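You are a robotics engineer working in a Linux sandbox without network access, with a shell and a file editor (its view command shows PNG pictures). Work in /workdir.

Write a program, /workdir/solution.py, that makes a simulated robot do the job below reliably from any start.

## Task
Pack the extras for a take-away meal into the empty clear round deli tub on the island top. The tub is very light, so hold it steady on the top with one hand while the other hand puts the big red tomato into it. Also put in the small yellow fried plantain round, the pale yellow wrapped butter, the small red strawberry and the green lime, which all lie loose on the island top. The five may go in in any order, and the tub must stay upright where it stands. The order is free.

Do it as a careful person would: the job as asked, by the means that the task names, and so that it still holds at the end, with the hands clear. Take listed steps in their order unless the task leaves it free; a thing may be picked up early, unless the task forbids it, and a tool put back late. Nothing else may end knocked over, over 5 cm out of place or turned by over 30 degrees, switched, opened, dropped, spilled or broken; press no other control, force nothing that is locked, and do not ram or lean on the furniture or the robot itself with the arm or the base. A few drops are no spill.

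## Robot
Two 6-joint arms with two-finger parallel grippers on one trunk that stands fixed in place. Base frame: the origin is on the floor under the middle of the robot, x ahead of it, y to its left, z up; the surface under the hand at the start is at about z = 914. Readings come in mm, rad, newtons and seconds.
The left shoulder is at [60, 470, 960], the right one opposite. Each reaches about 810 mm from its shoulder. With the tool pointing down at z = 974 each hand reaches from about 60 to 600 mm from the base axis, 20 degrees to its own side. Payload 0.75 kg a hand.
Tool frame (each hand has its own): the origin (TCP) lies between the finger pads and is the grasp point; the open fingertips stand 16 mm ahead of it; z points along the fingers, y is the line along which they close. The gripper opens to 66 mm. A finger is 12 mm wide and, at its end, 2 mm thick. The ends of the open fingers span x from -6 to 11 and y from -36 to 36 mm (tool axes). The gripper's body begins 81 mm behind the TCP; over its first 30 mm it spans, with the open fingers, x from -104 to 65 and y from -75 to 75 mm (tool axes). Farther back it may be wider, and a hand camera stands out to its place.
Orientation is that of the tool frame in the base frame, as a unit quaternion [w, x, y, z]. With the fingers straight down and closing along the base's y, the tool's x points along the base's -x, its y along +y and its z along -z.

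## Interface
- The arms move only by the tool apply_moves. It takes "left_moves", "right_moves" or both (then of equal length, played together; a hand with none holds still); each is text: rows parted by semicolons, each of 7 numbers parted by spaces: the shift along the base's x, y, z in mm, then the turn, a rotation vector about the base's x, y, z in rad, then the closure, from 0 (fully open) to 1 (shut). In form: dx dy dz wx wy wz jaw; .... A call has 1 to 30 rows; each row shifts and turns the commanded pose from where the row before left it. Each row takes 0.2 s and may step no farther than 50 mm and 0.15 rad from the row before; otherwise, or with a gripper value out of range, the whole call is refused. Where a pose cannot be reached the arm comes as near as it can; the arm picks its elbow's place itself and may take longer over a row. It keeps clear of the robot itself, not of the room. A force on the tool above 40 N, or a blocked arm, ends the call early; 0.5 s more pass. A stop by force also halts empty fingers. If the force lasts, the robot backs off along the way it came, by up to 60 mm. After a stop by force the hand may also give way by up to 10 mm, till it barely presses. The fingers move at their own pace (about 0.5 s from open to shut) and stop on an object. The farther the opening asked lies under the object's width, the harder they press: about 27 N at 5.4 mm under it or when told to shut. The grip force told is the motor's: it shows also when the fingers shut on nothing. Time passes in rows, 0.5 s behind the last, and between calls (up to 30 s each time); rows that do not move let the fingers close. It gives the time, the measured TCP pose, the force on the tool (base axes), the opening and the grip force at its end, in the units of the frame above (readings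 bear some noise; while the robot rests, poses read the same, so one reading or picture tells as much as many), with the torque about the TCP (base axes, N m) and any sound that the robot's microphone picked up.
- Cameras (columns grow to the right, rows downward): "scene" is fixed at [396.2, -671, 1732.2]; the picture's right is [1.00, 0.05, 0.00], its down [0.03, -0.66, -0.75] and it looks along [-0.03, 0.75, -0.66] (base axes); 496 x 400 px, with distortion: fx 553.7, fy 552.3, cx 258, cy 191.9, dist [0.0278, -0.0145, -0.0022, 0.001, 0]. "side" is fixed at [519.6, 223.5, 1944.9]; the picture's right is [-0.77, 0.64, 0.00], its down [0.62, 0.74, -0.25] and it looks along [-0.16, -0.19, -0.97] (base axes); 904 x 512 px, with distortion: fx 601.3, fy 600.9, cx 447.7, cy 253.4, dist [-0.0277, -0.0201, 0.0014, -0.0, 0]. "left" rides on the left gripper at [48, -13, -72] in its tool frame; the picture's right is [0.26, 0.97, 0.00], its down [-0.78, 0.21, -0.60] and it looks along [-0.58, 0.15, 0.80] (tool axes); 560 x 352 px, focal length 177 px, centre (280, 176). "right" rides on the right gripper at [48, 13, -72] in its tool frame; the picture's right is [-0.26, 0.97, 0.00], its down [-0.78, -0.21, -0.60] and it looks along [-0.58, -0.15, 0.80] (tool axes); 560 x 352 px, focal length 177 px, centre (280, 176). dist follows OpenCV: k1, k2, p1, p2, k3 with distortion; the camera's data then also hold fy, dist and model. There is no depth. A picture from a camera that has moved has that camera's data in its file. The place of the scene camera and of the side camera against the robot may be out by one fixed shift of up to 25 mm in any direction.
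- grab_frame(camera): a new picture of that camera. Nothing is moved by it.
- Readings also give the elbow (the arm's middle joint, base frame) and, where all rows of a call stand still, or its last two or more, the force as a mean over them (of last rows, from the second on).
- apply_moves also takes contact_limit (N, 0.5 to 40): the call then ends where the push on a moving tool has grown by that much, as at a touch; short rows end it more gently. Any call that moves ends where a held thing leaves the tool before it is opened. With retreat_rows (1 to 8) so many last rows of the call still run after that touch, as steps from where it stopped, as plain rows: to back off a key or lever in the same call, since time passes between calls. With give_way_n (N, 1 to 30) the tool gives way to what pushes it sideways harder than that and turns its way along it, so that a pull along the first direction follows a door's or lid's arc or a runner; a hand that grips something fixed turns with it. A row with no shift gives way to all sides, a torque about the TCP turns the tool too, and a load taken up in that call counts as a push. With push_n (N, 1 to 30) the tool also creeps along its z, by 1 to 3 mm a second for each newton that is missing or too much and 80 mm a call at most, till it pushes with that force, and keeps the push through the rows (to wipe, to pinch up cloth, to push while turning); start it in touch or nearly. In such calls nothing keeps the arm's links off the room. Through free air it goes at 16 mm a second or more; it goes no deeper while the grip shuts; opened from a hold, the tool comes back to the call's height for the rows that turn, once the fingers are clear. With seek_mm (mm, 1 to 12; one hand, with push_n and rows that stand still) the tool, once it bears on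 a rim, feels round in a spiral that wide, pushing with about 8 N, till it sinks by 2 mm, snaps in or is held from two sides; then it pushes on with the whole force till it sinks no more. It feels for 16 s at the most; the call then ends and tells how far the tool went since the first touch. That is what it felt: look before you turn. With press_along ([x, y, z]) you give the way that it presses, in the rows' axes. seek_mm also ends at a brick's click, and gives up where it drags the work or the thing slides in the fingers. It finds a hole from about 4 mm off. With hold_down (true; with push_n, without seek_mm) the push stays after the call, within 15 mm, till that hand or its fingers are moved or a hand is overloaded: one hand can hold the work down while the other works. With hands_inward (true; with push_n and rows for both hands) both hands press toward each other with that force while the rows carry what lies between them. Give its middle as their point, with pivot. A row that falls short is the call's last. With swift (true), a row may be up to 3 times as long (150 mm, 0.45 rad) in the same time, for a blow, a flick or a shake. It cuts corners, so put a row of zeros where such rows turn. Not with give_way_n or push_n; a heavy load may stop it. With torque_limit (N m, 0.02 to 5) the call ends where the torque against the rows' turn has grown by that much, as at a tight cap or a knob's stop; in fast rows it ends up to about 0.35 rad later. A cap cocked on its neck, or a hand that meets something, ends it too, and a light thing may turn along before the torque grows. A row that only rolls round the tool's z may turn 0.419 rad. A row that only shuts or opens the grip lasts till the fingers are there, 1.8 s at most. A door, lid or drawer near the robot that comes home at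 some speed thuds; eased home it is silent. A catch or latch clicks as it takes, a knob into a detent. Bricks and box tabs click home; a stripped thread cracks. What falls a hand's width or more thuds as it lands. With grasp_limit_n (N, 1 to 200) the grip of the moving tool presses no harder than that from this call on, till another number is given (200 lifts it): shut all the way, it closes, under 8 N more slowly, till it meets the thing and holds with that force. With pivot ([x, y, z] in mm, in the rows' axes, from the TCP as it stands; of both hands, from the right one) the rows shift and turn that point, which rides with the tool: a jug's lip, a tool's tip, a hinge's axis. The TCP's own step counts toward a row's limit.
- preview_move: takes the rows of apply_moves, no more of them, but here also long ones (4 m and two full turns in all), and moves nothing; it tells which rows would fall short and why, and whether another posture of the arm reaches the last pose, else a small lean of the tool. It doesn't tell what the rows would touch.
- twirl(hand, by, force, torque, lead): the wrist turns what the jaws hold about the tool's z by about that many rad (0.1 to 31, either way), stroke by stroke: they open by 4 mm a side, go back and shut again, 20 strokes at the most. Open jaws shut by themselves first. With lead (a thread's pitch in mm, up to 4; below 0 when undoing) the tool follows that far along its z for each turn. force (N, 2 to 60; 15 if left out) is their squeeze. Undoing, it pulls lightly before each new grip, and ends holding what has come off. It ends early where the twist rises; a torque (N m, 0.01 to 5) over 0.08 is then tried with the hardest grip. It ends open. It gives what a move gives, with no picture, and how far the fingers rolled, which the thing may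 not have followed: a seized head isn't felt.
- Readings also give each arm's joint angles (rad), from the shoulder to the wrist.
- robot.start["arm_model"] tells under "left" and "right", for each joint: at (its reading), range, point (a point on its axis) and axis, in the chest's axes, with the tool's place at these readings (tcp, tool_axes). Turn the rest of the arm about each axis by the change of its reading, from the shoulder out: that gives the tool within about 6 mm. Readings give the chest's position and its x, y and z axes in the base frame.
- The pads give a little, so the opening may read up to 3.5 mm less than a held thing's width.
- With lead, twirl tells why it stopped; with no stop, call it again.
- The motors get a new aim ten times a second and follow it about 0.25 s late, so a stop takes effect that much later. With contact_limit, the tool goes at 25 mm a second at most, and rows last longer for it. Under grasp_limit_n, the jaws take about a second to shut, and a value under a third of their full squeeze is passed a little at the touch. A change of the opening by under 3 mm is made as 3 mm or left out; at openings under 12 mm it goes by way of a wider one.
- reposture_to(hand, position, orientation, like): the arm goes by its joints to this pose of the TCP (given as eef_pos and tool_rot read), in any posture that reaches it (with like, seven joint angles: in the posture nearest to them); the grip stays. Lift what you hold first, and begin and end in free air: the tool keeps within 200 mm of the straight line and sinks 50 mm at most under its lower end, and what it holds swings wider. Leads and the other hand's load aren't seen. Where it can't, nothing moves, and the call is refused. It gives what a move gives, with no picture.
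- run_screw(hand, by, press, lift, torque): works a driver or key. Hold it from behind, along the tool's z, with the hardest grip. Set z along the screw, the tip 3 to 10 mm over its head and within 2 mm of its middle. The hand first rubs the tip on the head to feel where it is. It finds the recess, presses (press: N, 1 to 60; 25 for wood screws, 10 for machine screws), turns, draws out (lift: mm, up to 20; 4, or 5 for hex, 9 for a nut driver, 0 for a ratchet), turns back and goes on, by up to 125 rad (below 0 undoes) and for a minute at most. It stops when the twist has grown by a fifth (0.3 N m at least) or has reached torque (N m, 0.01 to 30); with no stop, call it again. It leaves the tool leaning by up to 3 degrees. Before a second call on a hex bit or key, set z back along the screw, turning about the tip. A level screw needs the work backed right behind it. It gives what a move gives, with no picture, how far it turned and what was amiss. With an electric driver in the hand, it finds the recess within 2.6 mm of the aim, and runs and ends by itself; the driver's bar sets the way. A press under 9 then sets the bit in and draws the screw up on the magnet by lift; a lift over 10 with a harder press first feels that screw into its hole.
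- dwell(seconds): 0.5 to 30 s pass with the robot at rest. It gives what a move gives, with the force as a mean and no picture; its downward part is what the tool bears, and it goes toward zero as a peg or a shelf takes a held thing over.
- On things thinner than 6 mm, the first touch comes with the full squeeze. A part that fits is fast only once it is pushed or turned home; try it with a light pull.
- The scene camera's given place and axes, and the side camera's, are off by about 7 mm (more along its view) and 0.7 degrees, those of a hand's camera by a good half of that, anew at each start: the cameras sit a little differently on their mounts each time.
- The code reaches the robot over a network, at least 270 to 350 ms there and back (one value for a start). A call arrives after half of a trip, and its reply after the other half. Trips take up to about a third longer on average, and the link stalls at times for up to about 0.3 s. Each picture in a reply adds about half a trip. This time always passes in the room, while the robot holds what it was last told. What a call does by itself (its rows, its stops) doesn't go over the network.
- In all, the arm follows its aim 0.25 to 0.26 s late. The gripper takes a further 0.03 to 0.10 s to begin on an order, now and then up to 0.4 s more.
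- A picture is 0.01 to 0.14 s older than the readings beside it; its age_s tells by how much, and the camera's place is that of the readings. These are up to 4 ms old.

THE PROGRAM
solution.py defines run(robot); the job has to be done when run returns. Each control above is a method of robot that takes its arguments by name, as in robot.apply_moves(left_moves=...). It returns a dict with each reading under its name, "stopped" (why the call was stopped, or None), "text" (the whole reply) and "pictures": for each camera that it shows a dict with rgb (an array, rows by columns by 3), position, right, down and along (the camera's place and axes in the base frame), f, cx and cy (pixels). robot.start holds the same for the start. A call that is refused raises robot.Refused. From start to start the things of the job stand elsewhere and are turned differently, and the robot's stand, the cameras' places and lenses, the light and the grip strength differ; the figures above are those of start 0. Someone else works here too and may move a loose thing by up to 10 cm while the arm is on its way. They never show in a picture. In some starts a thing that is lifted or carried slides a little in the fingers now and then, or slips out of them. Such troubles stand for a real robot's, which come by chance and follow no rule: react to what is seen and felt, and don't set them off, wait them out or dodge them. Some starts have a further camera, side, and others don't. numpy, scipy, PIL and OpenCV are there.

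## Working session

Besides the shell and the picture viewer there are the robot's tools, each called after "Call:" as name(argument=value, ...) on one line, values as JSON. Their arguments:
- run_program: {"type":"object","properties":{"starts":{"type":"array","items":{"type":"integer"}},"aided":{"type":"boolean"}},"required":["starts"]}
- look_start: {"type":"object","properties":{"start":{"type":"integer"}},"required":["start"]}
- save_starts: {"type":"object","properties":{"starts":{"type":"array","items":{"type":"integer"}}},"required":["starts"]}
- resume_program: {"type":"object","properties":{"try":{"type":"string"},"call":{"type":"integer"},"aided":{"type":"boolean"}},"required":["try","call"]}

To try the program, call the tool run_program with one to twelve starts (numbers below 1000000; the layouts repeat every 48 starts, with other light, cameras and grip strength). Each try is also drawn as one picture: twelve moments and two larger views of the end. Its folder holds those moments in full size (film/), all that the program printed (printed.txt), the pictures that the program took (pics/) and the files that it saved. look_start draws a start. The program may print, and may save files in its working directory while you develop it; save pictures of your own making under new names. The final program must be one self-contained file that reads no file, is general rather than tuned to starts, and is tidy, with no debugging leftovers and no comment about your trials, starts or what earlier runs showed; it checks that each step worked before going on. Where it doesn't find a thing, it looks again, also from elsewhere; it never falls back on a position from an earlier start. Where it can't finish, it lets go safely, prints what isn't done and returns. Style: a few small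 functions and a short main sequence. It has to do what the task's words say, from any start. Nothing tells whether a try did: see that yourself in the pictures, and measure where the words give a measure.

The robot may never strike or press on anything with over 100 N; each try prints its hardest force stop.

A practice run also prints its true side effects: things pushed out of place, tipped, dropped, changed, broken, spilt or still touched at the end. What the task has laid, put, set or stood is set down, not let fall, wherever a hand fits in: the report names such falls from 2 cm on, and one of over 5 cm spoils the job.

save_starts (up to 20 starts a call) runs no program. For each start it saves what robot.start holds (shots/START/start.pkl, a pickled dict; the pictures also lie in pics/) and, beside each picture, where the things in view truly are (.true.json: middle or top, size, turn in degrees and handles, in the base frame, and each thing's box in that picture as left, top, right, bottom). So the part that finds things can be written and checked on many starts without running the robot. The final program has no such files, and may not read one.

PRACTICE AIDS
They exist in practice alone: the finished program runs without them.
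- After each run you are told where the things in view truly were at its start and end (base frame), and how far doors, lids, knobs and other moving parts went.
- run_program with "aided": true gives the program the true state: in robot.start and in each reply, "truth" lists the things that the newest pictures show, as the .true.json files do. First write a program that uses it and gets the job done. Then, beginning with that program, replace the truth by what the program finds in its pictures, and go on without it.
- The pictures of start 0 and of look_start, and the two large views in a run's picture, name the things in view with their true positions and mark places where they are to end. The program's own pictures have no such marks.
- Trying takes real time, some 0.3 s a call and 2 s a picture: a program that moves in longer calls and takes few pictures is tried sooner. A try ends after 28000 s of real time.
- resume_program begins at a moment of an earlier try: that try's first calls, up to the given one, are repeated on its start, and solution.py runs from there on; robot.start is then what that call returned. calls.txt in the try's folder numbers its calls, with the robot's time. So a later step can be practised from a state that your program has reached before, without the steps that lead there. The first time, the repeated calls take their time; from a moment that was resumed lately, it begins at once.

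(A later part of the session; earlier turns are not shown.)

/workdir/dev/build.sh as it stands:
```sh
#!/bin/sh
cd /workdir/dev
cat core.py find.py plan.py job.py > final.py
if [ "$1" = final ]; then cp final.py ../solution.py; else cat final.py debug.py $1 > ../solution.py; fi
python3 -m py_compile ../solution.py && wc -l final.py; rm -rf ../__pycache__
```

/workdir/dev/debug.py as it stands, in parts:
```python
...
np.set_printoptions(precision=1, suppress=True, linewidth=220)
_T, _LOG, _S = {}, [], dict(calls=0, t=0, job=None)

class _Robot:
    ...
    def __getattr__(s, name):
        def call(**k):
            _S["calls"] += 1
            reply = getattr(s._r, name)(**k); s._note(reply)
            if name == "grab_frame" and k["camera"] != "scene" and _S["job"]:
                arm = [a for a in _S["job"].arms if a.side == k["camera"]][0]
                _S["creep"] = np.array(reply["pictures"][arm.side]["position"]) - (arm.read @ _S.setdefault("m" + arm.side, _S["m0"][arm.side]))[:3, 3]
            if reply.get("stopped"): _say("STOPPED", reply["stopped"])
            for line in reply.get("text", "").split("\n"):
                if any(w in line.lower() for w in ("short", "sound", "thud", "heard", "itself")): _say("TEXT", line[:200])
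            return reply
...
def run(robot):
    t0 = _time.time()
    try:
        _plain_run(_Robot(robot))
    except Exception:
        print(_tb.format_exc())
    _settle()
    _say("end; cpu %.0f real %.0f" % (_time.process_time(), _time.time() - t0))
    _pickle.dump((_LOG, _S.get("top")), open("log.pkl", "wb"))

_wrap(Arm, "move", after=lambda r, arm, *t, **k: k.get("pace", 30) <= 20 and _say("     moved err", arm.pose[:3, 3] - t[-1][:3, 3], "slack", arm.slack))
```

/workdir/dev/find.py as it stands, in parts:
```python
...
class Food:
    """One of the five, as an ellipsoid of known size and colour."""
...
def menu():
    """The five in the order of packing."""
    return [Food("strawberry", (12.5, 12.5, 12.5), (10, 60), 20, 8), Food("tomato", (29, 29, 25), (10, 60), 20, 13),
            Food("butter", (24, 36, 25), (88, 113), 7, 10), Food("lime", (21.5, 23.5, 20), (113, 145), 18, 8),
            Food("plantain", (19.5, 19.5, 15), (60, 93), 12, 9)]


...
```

```bash
cd /workdir/runs/012_start2; cut -c1-260 printed.txt | sed -n 8,150p
```

```text
[ 14  24s] tub [442.  73.] err [-2.  1.] tilt 0 | stra e[-0.  1. -1.] | toma e[-1.  1.  1.] | butt e[-1.  0. -8.] | lime e[-2.  0.  1.] | plan e[-2. -1.  1.]
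[ 14  24s] == pack strawberry
[ 14  24s] -- pick right strawberry
[ 17  35s]    look right jump [0.5 2.  0.3] [-0.3 -0.2  0.3] creep [ 0.4  0.  -0.2]
[ 18  35s]    follow strawberry moved 0.8 agree 0.80 [-0.7  0.8 -1.1]
[ 19  38s]      moved err [ 1.8 -0.7  2.6] slack [-1.  1. -1.  1.  1. -1.]
[ 20  40s]      moved err [ 0.4 -1.4 -3.8] slack [-0.3 -1.   1.   1.  -1.   1. ]
[ 20  40s]    lowered right [ 101.8 -221.2   21.7] ang [7. 0. 0.] err [ 0.4 -1.4 -3.8] [-0.1 -0.   0.3] F [29.4, 20.3, 5.8]
[ 21  44s]    jaw right 0.0 -> 25.1 3.4
[ 22  45s]      moved err [-1.   0.1  3.2] slack [-0.3  1.  -1.   1.   1.  -0.9]
[ 22  45s] -- set_down right
[ 24  49s]    look right jump [-2.4  0.3 -0.8] [-0.6 -0.3  0.1] creep [0.3 0.5 0.4]
[ 25  51s]      moved err [-0.1  3.8  2.8] slack [ 0.8  0.6  1.   1.  -1.   1. ]
[ 26  52s]      moved err [-1.6  1.2 -2.7] slack [ 0.2 -1.   1.  -0.  -1.   1. ]
[ 26  52s]    lowered right [-125.4  -35.9   21. ] ang [ 7.  0. -0.] err [-1.6  1.2 -2.7] [0.  0.2 0.3] F [13.7, 31.5, 6.3] load [-127.7  -34.6   11.8] true [-127.  -34.   14.]
[ 27  54s]    jaw right 31.1 -> 31.0 0.1
[ 28  56s]      moved err [-0.6 -0.9  0.7] slack [ 0.2  1.  -1.  -0.1  1.  -1. ]
[ 30  58s] -- pick left strawberry
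[ 33  66s]    look left jump [ 1.9  1.2 -0. ] [ 0.1 -1.8  0.2] creep [ 0.2 -0.9  0.2]
[ 34  66s]    follow strawberry moved 1.5 agree 0.89 [-1.7 -0.5 -1.6]
[ 35  70s]      moved err [ 1.5 -1.1 -0.1] slack [-1.  1.  1.  1. -1. -1.]
[ 36  71s]      moved err [-1.   2.6 -2.7] slack [-0.3  1.   1.   0.7 -1.  -0.2]
[ 36  71s]    lowered left [-125.1  -35.5   21.1] ang [-1.  0.  0.] err [-1.   2.6 -2.7] [ 0.3  0.2 -0.1] F [4.6, -6.3, 5.2]
[ 37  76s]    jaw left 0.0 -> 25.5 2.5
[ 38  78s]      moved err [ 1.  -0.1  1.2] slack [-0.3 -1.  -1.   0.5  1.   1. ]
[ 38  78s] -- put_in left
[ 40  80s]    look left jump [-0.9  0.7 -2.8] [ 0.1  1.1 -0.2] creep [ 0.4 -0.6 -1.6]
[ 41  80s]    tub moved 2.0 [0. 1.] tilt 0 ['8.9/9.6', '6.6/6.6']
[ 42  85s]      moved err [-4.1 -0.1 -5.9] slack [ 1.  1.  1. -1. -1. -1.]
[ 43  87s]      moved err [ 0.1  0.4 -2.2] slack [-0.6  0.4  1.  -1.  -1.  -1. ]
[ 43  87s]    lowered left [ 6.8 -3.3 33.3] ang [  4.  -2. -30.] err [ 0.1  0.4 -2.2] [ 0.5 -0.1 -0.3] F [13.4, -14.7, 5.9] load [ 7.7 -3.3 24.7] true [ 9. -2. 30.]
[ 44  88s]    jaw left 30.6 -> 30.8 0.0
[ 45  90s]      moved err [ 1.8 -1.6  8.9] slack [-0.6  1.  -1.  -1.   1.  -0.9]
[ 47  92s] -- check_packed left strawberry
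[ 49  94s]    look left jump [-0.8  1.3  1.8] [-0.1  0.7 -0.1] creep [-0.1  0.1  0.5]
[ 50  94s]    tub moved 3.0 [0. 0.] tilt 0 ['11.2/11.3', '7.1/7.5']
[ 50  94s] tub [447.  73.] err [0. 0.] tilt 0 | stra IN[ 8. -2. 13.]true[ 9. -2. 17.] | toma e[-1.  1.  1.] | butt e[-1.  0. -8.] | lime e[-2.  0.  1.] | plan e[-2. -1.  1.]
[ 50  94s] == pack tomato
[ 50  94s] -- pick left tomato
[ 52 101s]    look left jump [-2.5  0.8  1.3] [-0.  -0.3  0.4] creep [-0.5  0.9 -0.5]
[ 53 101s]    follow tomato moved 0.9 agree 0.83 [-0.3  1.1  0.9]
[ 54 104s]      moved err [-1.6  2.8 -0.9] slack [-1.  1.  1.  1. -1. -1.]
[ 55 106s]      moved err [ 1.3 -0.5  1.3] slack [ 0.3  1.   1.   1.  -1.  -0.8]
[ 55 106s]    lowered left [-71.8 265.1  37.9] ang [-0. -0.  0.] err [ 1.3 -0.5  1.3] [-0.   0.1  0. ] F [3.0, -1.0, 6.8]
[ 56 108s]    jaw left 0.0 -> 55.0 4.5
[ 57 109s]      moved err [-1.3  0.  -0.1] slack [ 0.3 -1.  -1.   0.6  1.   0.3]
[ 57 109s] -- steady right left
   hold [np.float64(68.0), np.float64(76.5)]
[ 59 116s]    jaw right 30.0 -> 30.4 0.0
[ 61 122s]    look right jump [-1.2  2.  -0.3] [-0.5  1.1 -0.4] creep [ 0.4 -0.   0.2]
[ 62 122s]    tub moved 1.4 [-1.  1.] tilt 0 ['3.3/3.9', '7.3/7.3']
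[ 63 125s]      moved err [ 0.2  0.1 -2.8] slack [ 1.  1.  1.  1. -1. -1.]
[ 64 127s]      moved err [-1.7  1.2 -0.3] slack [-0.  1.  1.  1. -1. -1.]
[ 64 127s]    lowered right [ 46.1 -28.2  80.9] ang [  25.   57. -123.] err [-1.7  1.2 -0.3] [ 0.4 -0.1 -0. ] F [3.8, 3.6, 6.4]
[ 65 130s]    jaw right 0.0 -> 3.7 6.8
[ 65 130s] -- put_in left 
[ 67 134s]    look left jump [ 2.5 -1.8 -3.2] [ 1.9  1.7 -0.1] creep [-0.2  0.2  0.4]
[ 68 137s]      moved err [ 0.9 -0.3 -6. ] slack [ 1. -1.  1. -1. -1. -1.]
[ 69 138s]      moved err [-0.1 -0.9  4.1] slack [ 1. -1.  1.  1. -1. -1.]
[ 69 138s]    lowered left [-4.2 -7.1 71.8] ang [  0. -25. -80.] err [-0.1 -0.9  4.1] [-0.6 -0.6  0.1] F [19.7, -15.6, 4.0] load [ -4.5 -11.3  63.8] true [-5. -5. 61.]
[ 70 140s]    jaw left 60.8 -> 60.7 0.0
[ 71 141s]      moved err [-0.3 -0.8  1.9] slack [ 1. -1. -1. -1.  1.  1.]
[ 75 150s]    jaw right 20.0 -> 19.6 0.1
[ 76 151s]    jaw right 25.6 -> 25.5 0.0
[ 77 152s]      moved err [ 1.5  1.3 -1.5] slack [-0. -1. -1. -1.  1.  1.]
[ 79 155s] -- check_packed right tomato
[ 81 162s]    look right jump [ 0.4 -1.4  1.4] [ 0.8 -0.4 -0.6] creep [-0.2 -0.2  0.2]
[ 82 162s]    tub moved 5.0 [-1.  0.] tilt 0 ['7.0/7.0', '6.8/7.4']
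[ 82 162s] tub [443.  70.] err [-1.  0.] tilt 0 | stra IN[ 8. -2. 13.]true[28. -2. 19.] | toma IN[-12.  -2.  35.]true[-15.  -2.  29.] | butt e[-1.  0. -8.] | lime e[-2.  0.  1.] | plan e[-2. -1.  1.]
[ 82 162s] == pack butter
[ 82 162s] -- pick left butter
[ 85 173s]    look left jump [ 2.2 -1.3  1.2] [-1.6 -1.2  0.2] creep [-0. -1. -0.]
[ 86 173s]    follow butter moved 2.2 agree 0.84 [-0.1  0.2 -6.2]
[ 87 176s]      moved err [ 0.4 -0.1  4.9] slack [ 1.  1. -1. -1.  1.  1.]
[ 88 178s]      moved err [ -3.2   1.8 -13.1] slack [ 0.7  0.4  1.   0.1 -1.   1. ]
[ 88 178s]    lowered left [-100.9 -138.9   34.8] ang [ 11. -11. -46.] err [ -3.2   1.8 -13.1] [0.9 0.8 0.2] F [6.7, -14.7, 3.1]
[ 89 181s]    jaw left 0.0 -> 44.7 9.7
[ 90 182s]      moved err [ 1.5 -2.4  7.8] slack [ 0.7  1.  -1.   0.6  1.  -1. ]
[ 90 182s] -- put_in left
[ 92 188s]    look left jump [-2.7  1.7 -0.9] [ 0.8 -3.1 -0.9] creep [ 0.3  0.7 -0.3]
[ 93 188s]    tub moved 1.0 [-2.  0.] tilt 0 ['7.9/7.9', '-0.2/6.6']
[ 94 192s]      moved err [-0.3 -1.5 -7.1] slack [-1. -1.  1.  1. -1. -1.]
[ 95 193s]      moved err [-1.1 -0.7  3. ] slack [-1. -1.  1.  1. -1. -1.]
[ 95 193s]    lowered left [14.   2.9 77.2] ang [-10. -22.  55.] err [-1.1 -0.7  3. ] [-0.3  0.1  0. ] F [26.1, -20.0, 6.4] load [16.6  7.5 79. ] true [16.  9. 85.]
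[ 96 199s]    jaw left 50.4 -> 50.6 0.1
[ 97 200s]      moved err [-0.8  2.2  4.8] slack [-1.  1. -1.  1.  1.  1.]
[ 99 203s] -- check_packed left butter
[101 208s]    look left jump [-0.2  0.7  0.6] [-0.9  3.1  0. ] creep [-0.2 -0.2 -0.4]
[102 208s]    tub moved 5.0 [0. 1.] tilt 0 ['9.8/9.8', '4.0/5.9']
[102 208s] tub [446.  73.] err [0. 1.] tilt 0 | stra IN[ 8. -2. 13.]true[28. -3. 19.] | toma IN[-17.  -3.  32.]true[-15.  -2.  29.] | butt IN[13.  8. 85.]true[16.  8. 81.] | lime e[-2.  0.  1.] | plan e[-2. -1.  1.]
[102 208s] == pack lime
[102 208s] -- pick right lime
[105 218s]    look right jump [ 4.5 -1.5 -0.3] [ 0.4 -0.4  0.9] creep [ 0.9  0.5 -0.3]
[106 218s]    follow lime moved 0.8 agree 0.82 [-1.9 -0.3  0.7]
[107 221s]      moved err [-1.7  0.8 -2.8] slack [ 0.3  1.   1.   1.  -1.  -1. ]
[108 222s]      moved err [ 0.5 -1.3 -0.9] slack [ 0.5  1.   1.  -1.  -1.   0.7]
[108 222s]    lowered right [  18.7 -284.3   27.7] ang [-0. -0.  0.] err [ 0.5 -1.3 -0.9] [-0.2 -0.2 -0.2] F [5.0, 1.8, 7.7]
[109 225s]    jaw right 0.0 -> 42.0 4.7
[110 226s]      moved err [ 0.5  0.6 -0.7] slack [ 0.5 -1.  -1.  -1.   1.   1. ]
[110 226s] -- put_in right
[112 230s]    look right jump [-4.5  2.6  1.5] [-1.2  0.  -0.4] creep [0.5 0.4 0.9]
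[113 230s]    tub moved 2.0 [-2.  1.] tilt 0 ['8.8/8.8', '2.7/4.3']
[114 234s]      moved err [ 0.2 -0.9 -8.3] slack [-1. -1.  1.  1. -1. -1.]
[115 235s]      moved err [ 2.1 -1.   0.2] slack [-0.3 -1.   1.  -1.  -1.   1. ]
[115 235s]    lowered right [-31.8  -2.7 111.7] ang [ 34.  19. -10.] err [ 2.1 -1.   0.2] [-0.1 -0.  -0.4] F [17.2, 32.5, 7.3] load [-29.3  -1.9 107.8] true [-28.  -3. 107.]
[116 236s]    jaw right 48.0 -> 48.0 0.0
[117 238s]      moved err [-0.6 -1.1  5. ] slack [-0.3  1.  -1.   1.   1.  -1. ]
[119 241s] -- check_packed right lime
[121 244s]    look right jump [ 0.1 -1.  -1.7] [ 0.8  0.4 -0.5] creep [-0.3 -0.3 -0.2]
[122 244s]    tub moved 2.2 [-1. -1.] tilt 0 ['6.9/7.2', '3.6/3.9']
[122 244s] tub [446.  72.] err [-1. -1.] tilt 0 | stra IN[ 8. -2. 13.]true[28. -4. 19.] | toma IN[-7.  2. 44.]true[-15.  -4.  29.] | butt IN[15.  4. 70.]true[24.  5. 73.] | lime IN[-31.   3.  76.]true[-29.   2.  76.] | plan e[-2. -1.  1.]
[122 244s] == pack plantain
[122 244s] -- pick right plantain
[124 250s]    look right jump [-1.7 -0.6 -1.9] [0.4 0.1 0.4] creep [-0.8  0.2 -1.1]
[125 250s]    follow plantain moved 0.6 agree 0.85 [-1.8 -1.1  0.2]
[126 253s]      moved err [-2.2  0.9  0.6] slack [-0.5  1.  -1.   1.   1.  -1. ]
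[127 255s]      moved err [ 0.2  0.7 -0.9] slack [-1. -1.  1. -1. -1.  1.]
[127 255s]    lowered right [-157.1   50.4   23.1] ang [15. 17. 49.] err [ 0.2  0.7 -0.9] [-0.3  0.2  0. ] F [10.7, 30.6, 4.2]
[128 258s]    jaw right 0.0 -> 35.0 9.6
[129 259s]      moved err [ 0.6 -0.1  1.8] slack [-1.   1.  -1.   0.2  1.  -1. ]
[129 259s] -- put_in right
[131 266s]    look right jump [2.4 0.  1.6] [-1.7  0.1  0.3] creep [ 0.3 -0.7  0. ]
[132 266s]    tub moved 2.0 [-1.  1.] tilt 0 ['2.8/3.3', '2.4/3.6']
[133 270s]      moved err [ 1.9  0.8 -9.7] slack [-1. -1.  1.  1. -1. -1.]
[134 271s]      moved err [ 0.9 -1.1  1. ] slack [-1. -1.  1.  1. -1. -1.]
[134 271s]    lowered right [ -6.8 -35.7  94. ] ang [ 15.  26. -87.] err [ 0.9 -1.1  1. ] [ 0.2  0.3 -0.1] F [21.3, 28.0, 7.3] load [ -4.7 -34.1  90.9] true [ -5. -33.  89.]
[135 273s]    jaw right 41.0 -> 40.9 0.0
[136 274s]      moved err [-0.7 -0.3  3.7] slack [-1.   1.  -1.  -0.6  1.   1. ]
[138 278s] -- check_packed right plantain
[140 283s]    look right jump [-0.7  0.8  0.4] [ 1.4 -0.3 -1. ] creep [ 0.3 -0.4 -0.2]
[141 283s]    tub moved 1.0 [0. 1.] tilt 0 ['3.7/4.6', '2.2/3.7']
[141 283s] tub [447.  74.] err [0. 1.] tilt 0 | stra IN[ 8. -2. 13.]true[28. -4. 19.] | toma IN[-4.  4. 57.]true[-15.  -4.  29.] | butt IN[11.  2. 72.]true[24.  5. 73.] | lime IN[-30.   2.  78.]true[-29.   2.  76.] | plan IN[ -4. -33.  86.]true[ -4. -33.  86.]
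[142 289s] end; cpu 45 real 548
```

View /workdir/runs/012_start2/film.png

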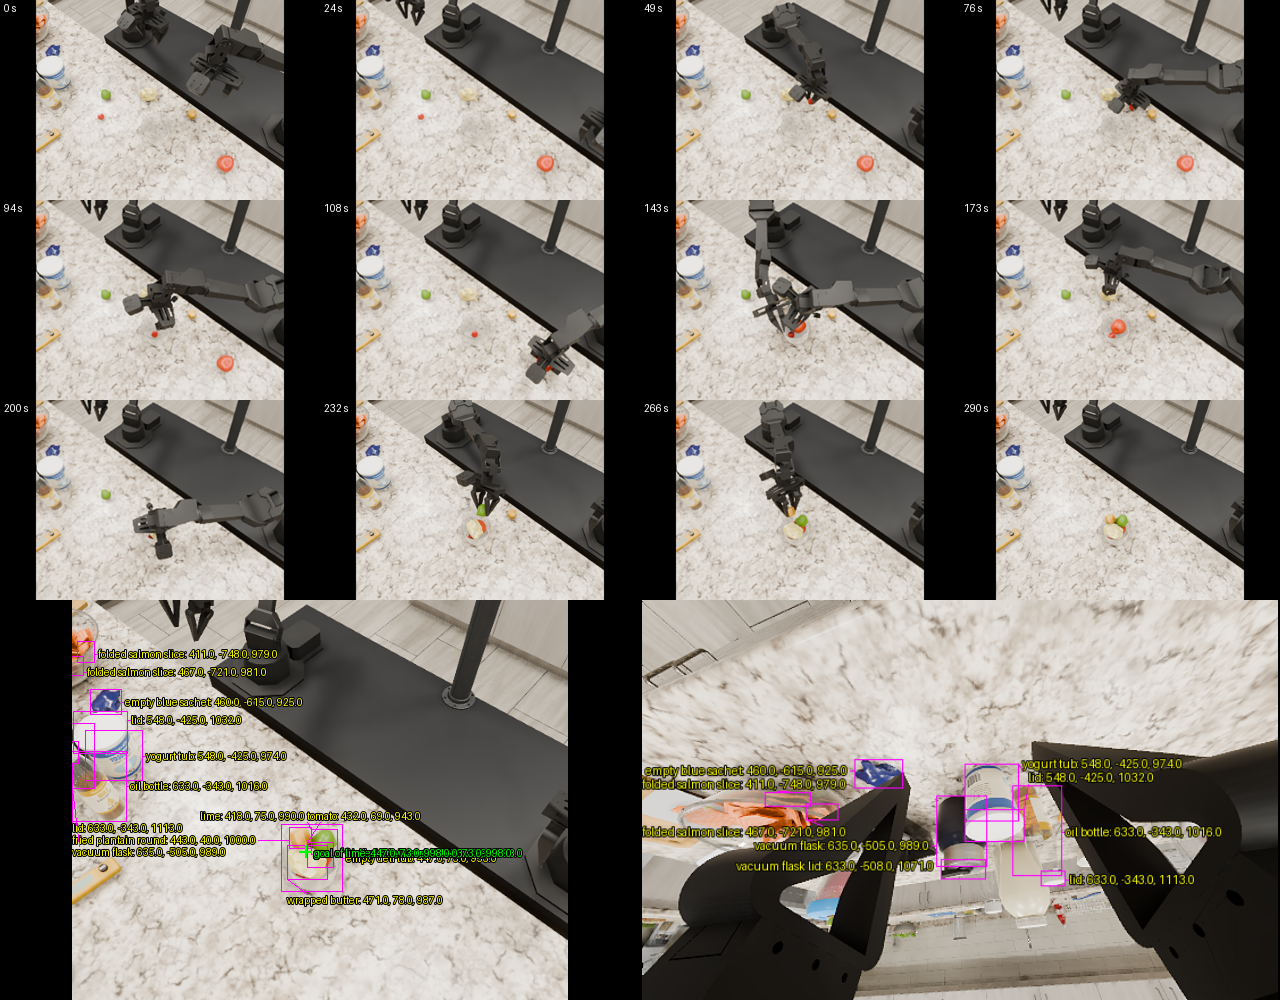

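```bash
cd /workdir/dev; python3 - <<'EOF'
s=open('debug.py').read()
s=s.replace('''            if name == "grab_frame" and k''','''            _CALLS.append((name, k, {a: b for a, b in reply.items() if a not in ("pictures", "truth")}, dict(_T)))
            if name == "grab_frame" and k''')
s=s.replace('_T, _LOG, _S = {}, [],','_CALLS = []\n_T, _LOG, _S = {}, [],')
s=s.replace('''    _pickle.dump((_LOG, _S.get("top")), open("log.pkl", "wb"))''','''    _pickle.dump((_LOG, _S.get("top")), open("log.pkl", "wb"))
    _pickle.dump((robot.start, _CALLS), open("calls.pkl", "wb"))''')
open('debug.py','w').write(s)
s=open('find.py').read()
s=s.replace('''Food("lime", (21.5, 23.5, 20), (113, 145), 18, 8),
            Food("plantain", (19.5, 19.5, 15), (60, 93), 12, 9)]''','''Food("plantain", (19.5, 19.5, 15), (60, 93), 12, 9),
            Food("lime", (21.5, 23.5, 20), (113, 145), 18, 8)]''')
open('find.py','w').write(s)
EOF
./build.sh
```

```text
889 final.py
```

Call:
run_program(starts=[3,8,15,20], aided=true)

```text
start 3: the program ran to its end; ended at 47 s after 22 calls; force stops 1, the hardest at 40 N; side effects: berry is still touched; picture: runs/013_start3/film.png
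truly, at the start (base frame, mm): empty deli tub middle [510.0, 131.0, 953.0], turned -134.0 degrees; tomato middle [342.0, 245.0, 938.0], turned 150.0 degrees; fried plantain round middle [368.0, 31.0, 928.0], turned 30.0 degrees; wrapped butter middle [501.0, -34.0, 945.0], turned -83.0 degrees; hulled strawberry middle [567.0, -121.0, 927.0], turned -97.0 degrees; lime middle [427.0, -341.0, 933.0], turned 134.0 degrees
truly, at the end (base frame, mm): empty deli tub middle [510.0, 131.0, 953.0], turned -134.0 degrees; tomato middle [342.0, 245.0, 938.0], turned 150.0 degrees; fried plantain round middle [368.0, 31.0, 928.0], turned 30.0 degrees; wrapped butter middle [501.0, -34.0, 945.0], turned -83.0 degrees; hulled strawberry middle [564.0, -117.0, 977.0], turned -95.0 degrees; lime middle [427.0, -341.0, 933.0], turned 134.0 degrees; probe thermometer on button middle [722.0, -297.0, 936.0], slid to -0.0 (shut 0.0, open 3.0); lunch box drawer middle [473.0, -15.0, 768.0], slid to 0.0 (shut 0.0, open 298.0); probe thermometer middle [812.0, -305.0, 923.0], turned -5.0 degrees; measuring jug middle [898.0, -176.0, 989.0], turned -80.0 degrees; oil bottle middle [683.0, -443.0, 1016.0], turned -170.0 degrees; lid middle [683.0, -443.0, 1113.0], turned -170.0 degrees; egg middle [902.0, 84.0, 945.0], turned -174.0 degrees; kitchen scale tare button middle [644.0, 405.0, 933.0], slid to -0.0 (shut 0.0, open 2.0); yogurt tub middle [598.0, -525.0, 974.0], turned 180.0 degrees; lid middle [598.0, -525.0, 1032.0], turned 180.0 degrees
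truly, parts that move: lunch box drawer slides from 0 (shut) to 298 (open) mm: 0 at the start, 0 to 0 on the way, 0 at the end; kitchen scale tare button slides from 0 (shut) to 2 (open) mm: -0 at the start, -0 to -0 on the way, -0 at the end; probe thermometer on button slides from 0 (shut) to 3 (open) mm: -0 at the start, -0 to -0 on the way, -0 at the end
 [3.3 2.4 0.3] [ 0.3 -0.9  0.7] creep [ 1.1 -0.  -0.2]
[ 13  21s]    look right jump [ 0.4 -0.9 -3.1] [ 0.3 -0.2 -0.5] creep [-0.9 -1.  -0.6]
[ 14  23s]    tub moved 0.0 [0. 0.] tilt 0 ['7.1/7.1', '8.0/9.0', '3.9/4.8', '1.4/4.7', '0.0/4.7', '9.5/10.7', '0.0/5.1']
[ 14  23s] tub [510. 131.] err [0. 0.] tilt 0 | stra e[ 1. -0. -1.] | toma e[ 0. -2.  1.] | butt e[-1.  1. -7.] | plan e[-0. -1.  0.] | lime e[ 3. -3.  1.]
[ 14  23s] == pack strawberry
[ 14  23s] -- pick right strawberry
[ 16  34s]    look right jump [-0.4  1.7  2. ] [-0.1  0.5  0.5] creep [-0.2  0.2 -0.2]
[ 17  34s]    follow strawberry moved 1.5 agree 0.88 [-0.1 -0.1 -0.7]
[ 18  38s]      moved err [-0.7  1.5  0.3] slack [ 1.  1. -1. -1.  1.  1.]
[ 19  39s]      moved err [-0.1  1.3 -2.1] slack [ 0.2 -1.   1.  -1.  -1.   1. ]
[ 19  39s]    lowered right [  55.9 -252.2   22.4] ang [18.  1.  2.] err [-0.1  1.3 -2.1] [-0.2 -0.2  0.1] F [21.1, 17.2, 3.3]
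[ 20  43s]    jaw right 0.0 -> 24.0 5.3
[ 21  45s]      moved err [1.7 2.4 5. ] slack [ 0.2  1.  -1.  -0.3  1.  -1. ]
[ 21  45s] -- set_down right
[ 22  47s] STOPPED stopped in row 3 (right hand): the force on the tool passed its limit at 40 N (the readings are from after the stop); the commanded pose is now the measured one
Traceback (most recent call last):
  File "solution.py", line 1001, in run
    _plain_run(_Robot(robot))
    ~~~~~~~~~~^^^^^^^^^^^^^^^
  File "solution.py", line 887, in run
    job.pack(food)
    ~~~~~~~~^^^^^^
  File "solution.py", line 948, in call
    result = plain(*a, **k)
  File "solution.py", line 870, in pack
    self.set_down(partner)
    ~~~~~~~~~~~~~^^^^^^^^^
  File "solution.py", line 948, in call
    result = plain(*a, **k)
  File "solution.py", line 810, in set_down
    self.travel(arm, raised(place, 25))
    ~~~~~~~~~~~^^^^^^^^^^^^^^^^^^^^^^^^
  File "solution.py", line 759, in travel
    arm.move(*(raised(frame, max(level - frame[2, 3], 0)) for frame in (arm.pose, target)))
    ~~~~~~~~^^^^^^^^^^^^^^^^^^^^^^^^^^^^^^^^^^^^^^^^^^^^^^^^^^^^^^^^^^^^^^^^^^^^^^^^^^^^^^^
  File "solution.py", line 948, in call
    result = plain(*a, **k)
  File "solution.py", line 316, in move
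    self.send(rows, **options)
    ~~~~~~~~~^^^^^^^^^^^^^^^^^
  File "solution.py", line 326, in send
    raise Setback(self.stopped)
<run_path>.Setback: stopped in row 3 (right hand): the force on the tool passed its limit at 40 N (the readings are from after the stop); the commanded pose is now the measured one

[ 22  47s] end; cpu 13 real 87

start 8: the program ran to its end; ended at 256 s after 140 calls; force stops 0; side effects: none; picture: runs/013_start8/film.png
truly, at the start (base frame, mm): empty deli tub middle [518.0, 38.0, 953.0], turned 122.0 degrees; tomato middle [425.0, 186.0, 938.0], turned 141.0 degrees; fried plantain round middle [399.0, -55.0, 928.0], turned -70.0 degrees; wrapped butter middle [474.0, -172.0, 945.0], turned 54.0 degrees; hulled strawberry middle [640.0, -236.0, 927.0], turned -99.0 degrees; lime middle [392.0, -313.0, 933.0], turned -39.0 degrees; kitchen timer start button middle [616.0, 631.0, 948.0], slid to -0.0 (shut 0.0, open 3.0); kitchen timer dial middle [630.0, 668.0, 954.0], turned to 0.0 degrees (shut 0.0, open 270.0); lunch box drawer middle [473.0, -115.0, 768.0], slid to 0.0 (shut 0.0, open 298.0)
truly, at the end (base frame, mm): empty deli tub middle [518.0, 35.0, 953.0], turned 143.0 degrees; tomato middle [505.0, 36.0, 948.0], turned -112.0 degrees; fried plantain round middle [498.0, 5.0, 1004.0], turned -33.0 degrees; wrapped butter middle [534.0, 30.0, 993.0], turned 138.0 degrees; hulled strawberry middle [539.0, 17.0, 933.0], turned -114.0 degrees; lime middle [495.0, 60.0, 1006.0], turned 49.0 degrees; lid middle [598.0, -625.0, 1032.0], turned 180.0 degrees; yogurt tub middle [598.0, -625.0, 974.0], turned 180.0 degrees; lid middle [683.0, -543.0, 1113.0], turned -170.0 degrees; kitchen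 scale tare button middle [644.0, 305.0, 933.0], slid to -0.0 (shut 0.0, open 2.0); oil bottle middle [683.0, -543.0, 1016.0], turned -170.0 degrees; kitchen timer start button middle [616.0, 631.0, 948.0], slid to -0.0 (shut 0.0, open 3.0)
truly, parts that move: kitchen timer start button slides from 0 (shut) to 3 (open) mm: -0 at the start, -0 to -0 on the way, -0 at the end; kitchen timer dial turns from 0 (shut) to 270 (open) degrees: 0 at the start, 0 to 0 on the way, 0 at the end; lunch box drawer slides from 0 (shut) to 298 (open) mm: 0 at the start, 0 to 0 on the way, 0 at the end; kitchen scale tare button slides from 0 (shut) to 2 (open) mm: -0 at the start, -0 to -0 on the way, -0 at the end; probe thermometer on button slides from 0 (shut) to 3 (open) mm: -0 at the start, -0 to -0 on the way, -0 at the end
0.8 -1.   1.   1.  -1.  -1. ]
[113 208s]    lowered right [-16.4 -32.5  87.8] ang [16. 26. 60.] err [-0.3 -0.7  9.8] [ 0.5 -0.6 -0.2] F [21.3, 21.4, 8.7] load [-15.1 -30.7  90.9] true [-23. -29.  88.]
[114 209s]    jaw right 40.6 -> 40.7 0.0
[115 211s]      moved err [-1.1  0.1  0.3] slack [-0.8  1.  -1.  -1.   1.   1. ]
[117 213s] -- check_packed right plantain
[119 216s]    look right jump [-1.6  1.3  1.2] [-0.8 -1.  -1.3] creep [-0.7 -0.2 -0.1]
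[120 216s]    tub moved 6.4 [-2. -3.] tilt 0 ['8.4/8.4', '4.0/4.0']
[120 216s] tub [515.  31.] err [-2. -3.] tilt 0 | stra IN[ 24. -17.  17.]true[ 21. -17.  19.] | toma IN[-6.  6. 57.]true[-15.   4.  34.] | butt IN[11. -1. 76.]true[15.  4. 81.] | plan IN[-22. -28.  90.]true[-22. -28.  88.] | lime e[ 0. -1.  1.]
[120 216s] == pack lime
[120 216s] -- pick right lime
[122 222s]    look right jump [ 4.7 -5.8  2.4] [ 1.3 -0.6  1.6] creep [-0.3 -0.7 -0.5]
[123 222s]    follow lime moved 0.7 agree 0.90 [ 0.6 -1.1  0.9]
[124 226s]      moved err [-1.5 -1.4  1.7] slack [-1.  1.  1.  1. -1. -1.]
[125 227s]      moved err [ 0.2 -0.1 -0.9] slack [-0.   1.   1.   0.7 -1.  -0.5]
[125 227s]    lowered right [-120.9 -345.1   27.9] ang [-0. -0.  0.] err [ 0.2 -0.1 -0.9] [ 0.1 -0.  -0.1] F [1.7, 0.1, 6.0]
[126 230s]    jaw right 0.0 -> 41.4 3.5
[127 231s]      moved err [1.3 0.3 0.8] slack [-0.  -1.  -1.   0.2  1.   1. ]
[127 231s] -- put_in right
[129 237s]    look right jump [-4.   4.5 -0.9] [-0.9  2.3 -0.6] creep [-0.4 -0.1  0.1]
[130 237s]    tub moved 0.0 [-2. -3.] tilt 0 ['3.5/3.7', '3.3/3.6']
[131 240s]      moved err [ 1.4  0.6 -2.7] slack [-0.3 -1.   1.  -1.  -1.  -1. ]
[132 242s]      moved err [-1.7 -0.6  6.5] slack [ 0.1 -1.   1.  -1.  -1.   1. ]
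[132 242s]    lowered right [-32.6  10.2 109.4] ang [36. 21. 96.] err [-1.7 -0.6  6.5] [ 0.4 -0.4  0.3] F [15.0, 23.0, 6.6] load [-31.3   9.9 112. ] true [-29.  16. 112.]
[133 243s]    jaw right 47.4 -> 47.5 0.1
[134 244s]      moved err [ 1.2  1.  -0.5] slack [ 0.1  1.  -1.   1.   1.  -1. ]
[136 247s] -- check_packed right lime
[138 251s]    look right jump [-0.4  2.  -0.8] [-0.3 -1.6 -0.9] creep [-0.3  0.1  0.5]
[139 251s]    tub moved 1.0 [-2. -4.] tilt 0 ['4.6/4.7', '0.3/3.9']
[139 251s] tub [516.  31.] err [-2. -4.] tilt 0 | stra IN[ 24. -17.  17.]true[ 21. -18.  19.] | toma IN[-3. 13. 66.]true[-13.   1.  34.] | butt IN[16.  0. 76.]true[16. -5. 79.] | plan IN[-22. -30.  92.]true[-20. -30.  90.] | lime IN[-25.  25.  92.]true[-23.  25.  92.]
[140 256s] end; cpu 43 real 494

start 15: the program ran to its end; ended at 244 s after 128 calls; force stops 1, the hardest at 40 N; side effects: lime is still touched; lime does not stay where it was left; picture: runs/013_start15/film.png
truly, at the start (base frame, mm): empty deli tub middle [465.0, 122.0, 953.0], turned -33.0 degrees; tomato middle [316.0, 62.0, 938.0], turned 0.0 degrees; fried plantain round middle [342.0, -20.0, 928.0], turned -102.0 degrees; wrapped butter middle [353.0, -181.0, 945.0], turned -57.0 degrees; hulled strawberry middle [467.0, -252.0, 927.0], turned 166.0 degrees; lime middle [455.0, -182.0, 933.0], turned -174.0 degrees; lid middle [633.0, -443.0, 1113.0], turned -170.0 degrees; lid middle [548.0, -525.0, 1032.0], turned 180.0 degrees
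truly, at the end (base frame, mm): empty deli tub middle [468.0, 114.0, 953.0], turned -24.0 degrees; tomato middle [464.0, 131.0, 945.0], turned 48.0 degrees; fried plantain round middle [491.0, 140.0, 1004.0], turned 141.0 degrees; wrapped butter middle [472.0, 102.0, 984.0], turned -19.0 degrees; hulled strawberry middle [494.0, 102.0, 931.0], turned -156.0 degrees; lime middle [458.0, -169.0, 1054.0], turned -172.0 degrees; probe thermometer on button middle [674.0, -298.0, 936.0], slid to -0.0 (shut 0.0, open 3.0); lid middle [548.0, -525.0, 1032.0], turned 180.0 degrees; probe thermometer middle [764.0, -306.0, 923.0], turned -5.0 degrees; yogurt tub middle [548.0, -525.0, 974.0], turned 180.0 degrees; oil bottle middle [633.0, -443.0, 1016.0], turned -170.0 degrees; lid middle [633.0, -443.0, 1113.0], turned -170.0 degrees; vacuum flask lid middle [633.0, -608.0, 1071.0], turned 155.0 degrees; measuring jug middle [850.0, -176.0, 989.0], turned -80.0 degrees; empty blue sachet middle [460.0, -715.0, 925.0], turned -150.0 degrees; vacuum flask middle [635.0, -605.0, 989.0], turned 155.0 degrees
truly, parts that move: lunch box drawer slides from 0 (shut) to 298 (open) mm: 0 at the start, 0 to 0 on the way, 0 at the end; kitchen scale tare button slides from 0 (shut) to 2 (open) mm: -0 at the start, -0 to -0 on the way, -0 at the end; probe thermometer on button slides from 0 (shut) to 3 (open) mm: -0 at the start, -0 to -0 on the way, -0 at the end; cutlery top drawer slides from 0 (shut) to 298 (open) mm: 0 at the start, 0 to 0 on the way, 0 at the end; kitchen timer start button slides from 0 (shut) to 3 (open) mm: -0 at the start, -0 to -0 on the way, -0 at the end
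left jump [ 0.4 -1.8 -1. ] [-0.3  3.  -1. ] creep [-0.9 -0.9  0. ]
[120 225s]    tub moved 3.2 [-1. -3.] tilt 0 ['10.8/11.5', '5.9/6.5']
[120 225s] tub [467. 111.] err [-1. -3.] tilt 0 | stra IN[ 5.  7. 33.]true[ 26. -12.  17.] | toma IN[-7. 11. 57.]true[-4. 17. 31.] | butt IN[ -3. -11.  73.]true[  4. -12.  70.] | plan IN[21. 25. 89.]true[23. 26. 90.] | lime e[ 1. -3.  1.]
[120 225s] == pack lime
[120 225s] -- pick left lime
[122 232s]    look left jump [10.   1.4 -3.5] [-1.1 -0.4 -0.7] creep [-0.1 -1.   0.7]
[123 232s]    follow lime moved 2.1 agree 0.83 [ 0.5 -0.8  1. ]
[124 235s]      moved err [ 0.2  1.3 -3.8] slack [ 1.   1.   0.9 -1.   1.   1. ]
[125 237s]      moved err [-1.1  0.5 -0.5] slack [ 1.  1.  1. -1. -1.  1.]
[125 237s]    lowered left [ -14.9 -288.7   25.3] ang [ 33. -50. -56.] err [-1.1  0.5 -0.5] [0.1 0.  0.3] F [4.6, -6.6, 6.5]
[126 240s]    jaw left 0.0 -> 42.8 5.4
[127 242s]      moved err [ 1.8 -1.9  3.4] slack [ 1. -1. -1.  1.  1. -1.]
[127 242s] -- put_in left
[128 244s] STOPPED stopped in row 7 (left hand): the force on the tool passed its limit at 40 N (the readings are from after the stop); the commanded pose is now the measured one
Traceback (most recent call last):
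  File "solution.py", line 1001, in run
    _plain_run(_Robot(robot))
    ~~~~~~~~~~^^^^^^^^^^^^^^^
  File "solution.py", line 887, in run
    job.pack(food)
    ~~~~~~~~^^^^^^
  File "solution.py", line 948, in call
    result = plain(*a, **k)
  File "solution.py", line 879, in pack
    self.put_in(arm)
    ~~~~~~~~~~~^^^^^
  File "solution.py", line 948, in call
    result = plain(*a, **k)
  File "solution.py", line 843, in put_in
    self.travel(arm, raised(release, self.clear(arm, release, 15) - release[2, 3]))
    ~~~~~~~~~~~^^^^^^^^^^^^^^^^^^^^^^^^^^^^^^^^^^^^^^^^^^^^^^^^^^^^^^^^^^^^^^^^^^^^
  File "solution.py", line 759, in travel
    arm.move(*(raised(frame, max(level - frame[2, 3], 0)) for frame in (arm.pose, target)))
    ~~~~~~~~^^^^^^^^^^^^^^^^^^^^^^^^^^^^^^^^^^^^^^^^^^^^^^^^^^^^^^^^^^^^^^^^^^^^^^^^^^^^^^^
  File "solution.py", line 948, in call
    result = plain(*a, **k)
  File "solution.py", line 316, in move
    self.send(rows, **options)
    ~~~~~~~~~^^^^^^^^^^^^^^^^^
  File "solution.py", line 326, in send
    raise Setback(self.stopped)
<run_path>.Setback: stopped in row 7 (left hand): the force on the tool passed its limit at 40 N (the readings are from after the stop); the commanded pose is now the measured one

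[128 244s] end; cpu 38 real 481

start 20: the program ran to its end; ended at 41 s after 20 calls; force stops 1, the hardest at 40 N; side effects: none; picture: runs/013_start20/film.png
truly, at the start (base frame, mm): empty deli tub middle [584.0, 32.0, 953.0], turned -118.0 degrees; tomato middle [387.0, 107.0, 938.0], turned 15.0 degrees; fried plantain round middle [526.0, -81.0, 928.0], turned -164.0 degrees; wrapped butter middle [426.0, -318.0, 945.0], turned 127.0 degrees; hulled strawberry middle [701.0, -197.0, 927.0], turned -132.0 degrees; lime middle [479.0, -208.0, 933.0], turned -21.0 degrees
truly, at the end (base frame, mm): empty deli tub middle [584.0, 32.0, 953.0], turned -118.0 degrees; tomato middle [387.0, 107.0, 938.0], turned 15.0 degrees; fried plantain round middle [526.0, -81.0, 928.0], turned -164.0 degrees; wrapped butter middle [426.0, -318.0, 945.0], turned 127.0 degrees; hulled strawberry middle [701.0, -197.0, 927.0], turned -132.0 degrees; lime middle [479.0, -208.0, 933.0], turned -21.0 degrees; probe thermometer on button middle [820.0, -396.0, 936.0], slid to -0.0 (shut 0.0, open 3.0); probe thermometer middle [910.0, -404.0, 923.0], turned -5.0 degrees; lunch box drawer middle [523.0, -65.0, 768.0], slid to 0.0 (shut 0.0, open 298.0); oil bottle middle [733.0, -493.0, 1016.0], turned -170.0 degrees; measuring jug middle [996.0, -274.0, 989.0], turned -80.0 degrees; egg middle [1000.0, -15.0, 945.0], turned -174.0 degrees; egg tray middle [1020.0, -18.0, 931.0], turned -180.0 degrees; egg middle [992.0, 39.0, 946.0], turned -180.0 degrees; yogurt tub middle [648.0, -575.0, 974.0], turned 180.0 degrees; egg middle [1053.0, -66.0, 945.0], turned -178.0 degrees
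truly, parts that move: kitchen scale tare button slides from 0 (shut) to 2 (open) mm: -0 at the start, -0 to -0 on the way, -0 at the end; lunch box drawer slides from 0 (shut) to 298 (open) mm: 0 at the start, 0 to 0 on the way, 0 at the end; probe thermometer on button slides from 0 (shut) to 3 (open) mm: -0 at the start, -0 to -0 on the way, -0 at the end
   8.1] [ 1.9 -0.2 -1.6] creep [ 0.  -0.9  0.3]
[  4   7s]    look left jump [ 7.2  1.1 -2.1] [-0.6 -0.4 -0.5] creep [1.1 0.5 0.3]
[  6  11s]    look left jump [-5.1  3.4 -0.8] [ 0.  -0.1  0.3] creep [-0.3  1.4  0.3]
[  9  15s]    look right jump [-27.1 -12.8   5.6] [ 1.4 -2.1  2.2] creep [-0.3 -0.3 -1.1]
[ 11  18s]    look right jump [ 7.7 -1.2  1.3] [ 0.   0.3 -0.5] creep [ 1.  -0.2 -0.2]
[ 13  22s]    look right jump [ -5.4 -11.9  -2.1] [-0.   0.1  0.1] creep [-0.6 -0.6 -0.5]
[ 14  25s]    tub moved 0.0 [ 2. -2.] tilt 0 ['7.4/7.5', '0.8/6.3', '5.8/6.4', '0.0/5.2', '1.2/6.4', '6.3/6.7', '0.0/5.9']
[ 14  25s] tub [586.  30.] err [ 2. -2.] tilt 0 | stra e[ 5. -2. -2.] | toma e[ 0. -3.  0.] | butt e[-0. -1. -7.] | plan e[ 2. -2. -1.] | lime e[ 2. -1.  1.]
[ 14  25s] == pack strawberry
[ 14  25s] -- pick right strawberry
[ 17  36s]    look right jump [4.3 0.8 2.2] [-0.2  0.6 -0.4] creep [1.5 0.7 0.3]
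[ 18  36s]    follow strawberry moved 1.1 agree 0.90 [ 3.7 -2.5 -1.6]
[ 19  40s]      moved err [ -0.9   0.7 -13.9] slack [ 1.  -0.2  1.  -1.  -1.   1. ]
[ 20  41s] STOPPED stopped in row 2 (right hand): the force on the tool passed its limit at 40 N (the readings are from after the stop); the commanded pose is now the measured one
Traceback (most recent call last):
  File "solution.py", line 1001, in run
    _plain_run(_Robot(robot))
    ~~~~~~~~~~^^^^^^^^^^^^^^^
  File "solution.py", line 887, in run
    job.pack(food)
    ~~~~~~~~^^^^^^
  File "solution.py", line 948, in call
    result = plain(*a, **k)
  File "solution.py", line 869, in pack
    self.pick(partner, food)
    ~~~~~~~~~^^^^^^^^^^^^^^^
  File "solution.py", line 948, in call
    result = plain(*a, **k)
  File "solution.py", line 796, in pick
    self.lower(arm, plan_grasp(arm, food, self.heights(food), grasp)[0])
    ~~~~~~~~~~^^^^^^^^^^^^^^^^^^^^^^^^^^^^^^^^^^^^^^^^^^^^^^^^^^^^^^^^^^
  File "solution.py", line 948, in call
    result = plain(*a, **k)
  File "solution.py", line 768, in lower
    arm.move(target, pace=8)
    ~~~~~~~~^^^^^^^^^^^^^^^^
  File "solution.py", line 948, in call
    result = plain(*a, **k)
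  File "solution.py", line 316, in move
    self.send(rows, **options)
    ~~~~~~~~~^^^^^^^^^^^^^^^^^
  File "solution.py", line 326, in send
    raise Setback(self.stopped)
<run_path>.Setback: stopped in row 2 (right hand): the force on the tool passed its limit at 40 N (the readings are from after the stop); the commanded pose is now the measured one

[ 20  41s] end; cpu 12 real 76
```

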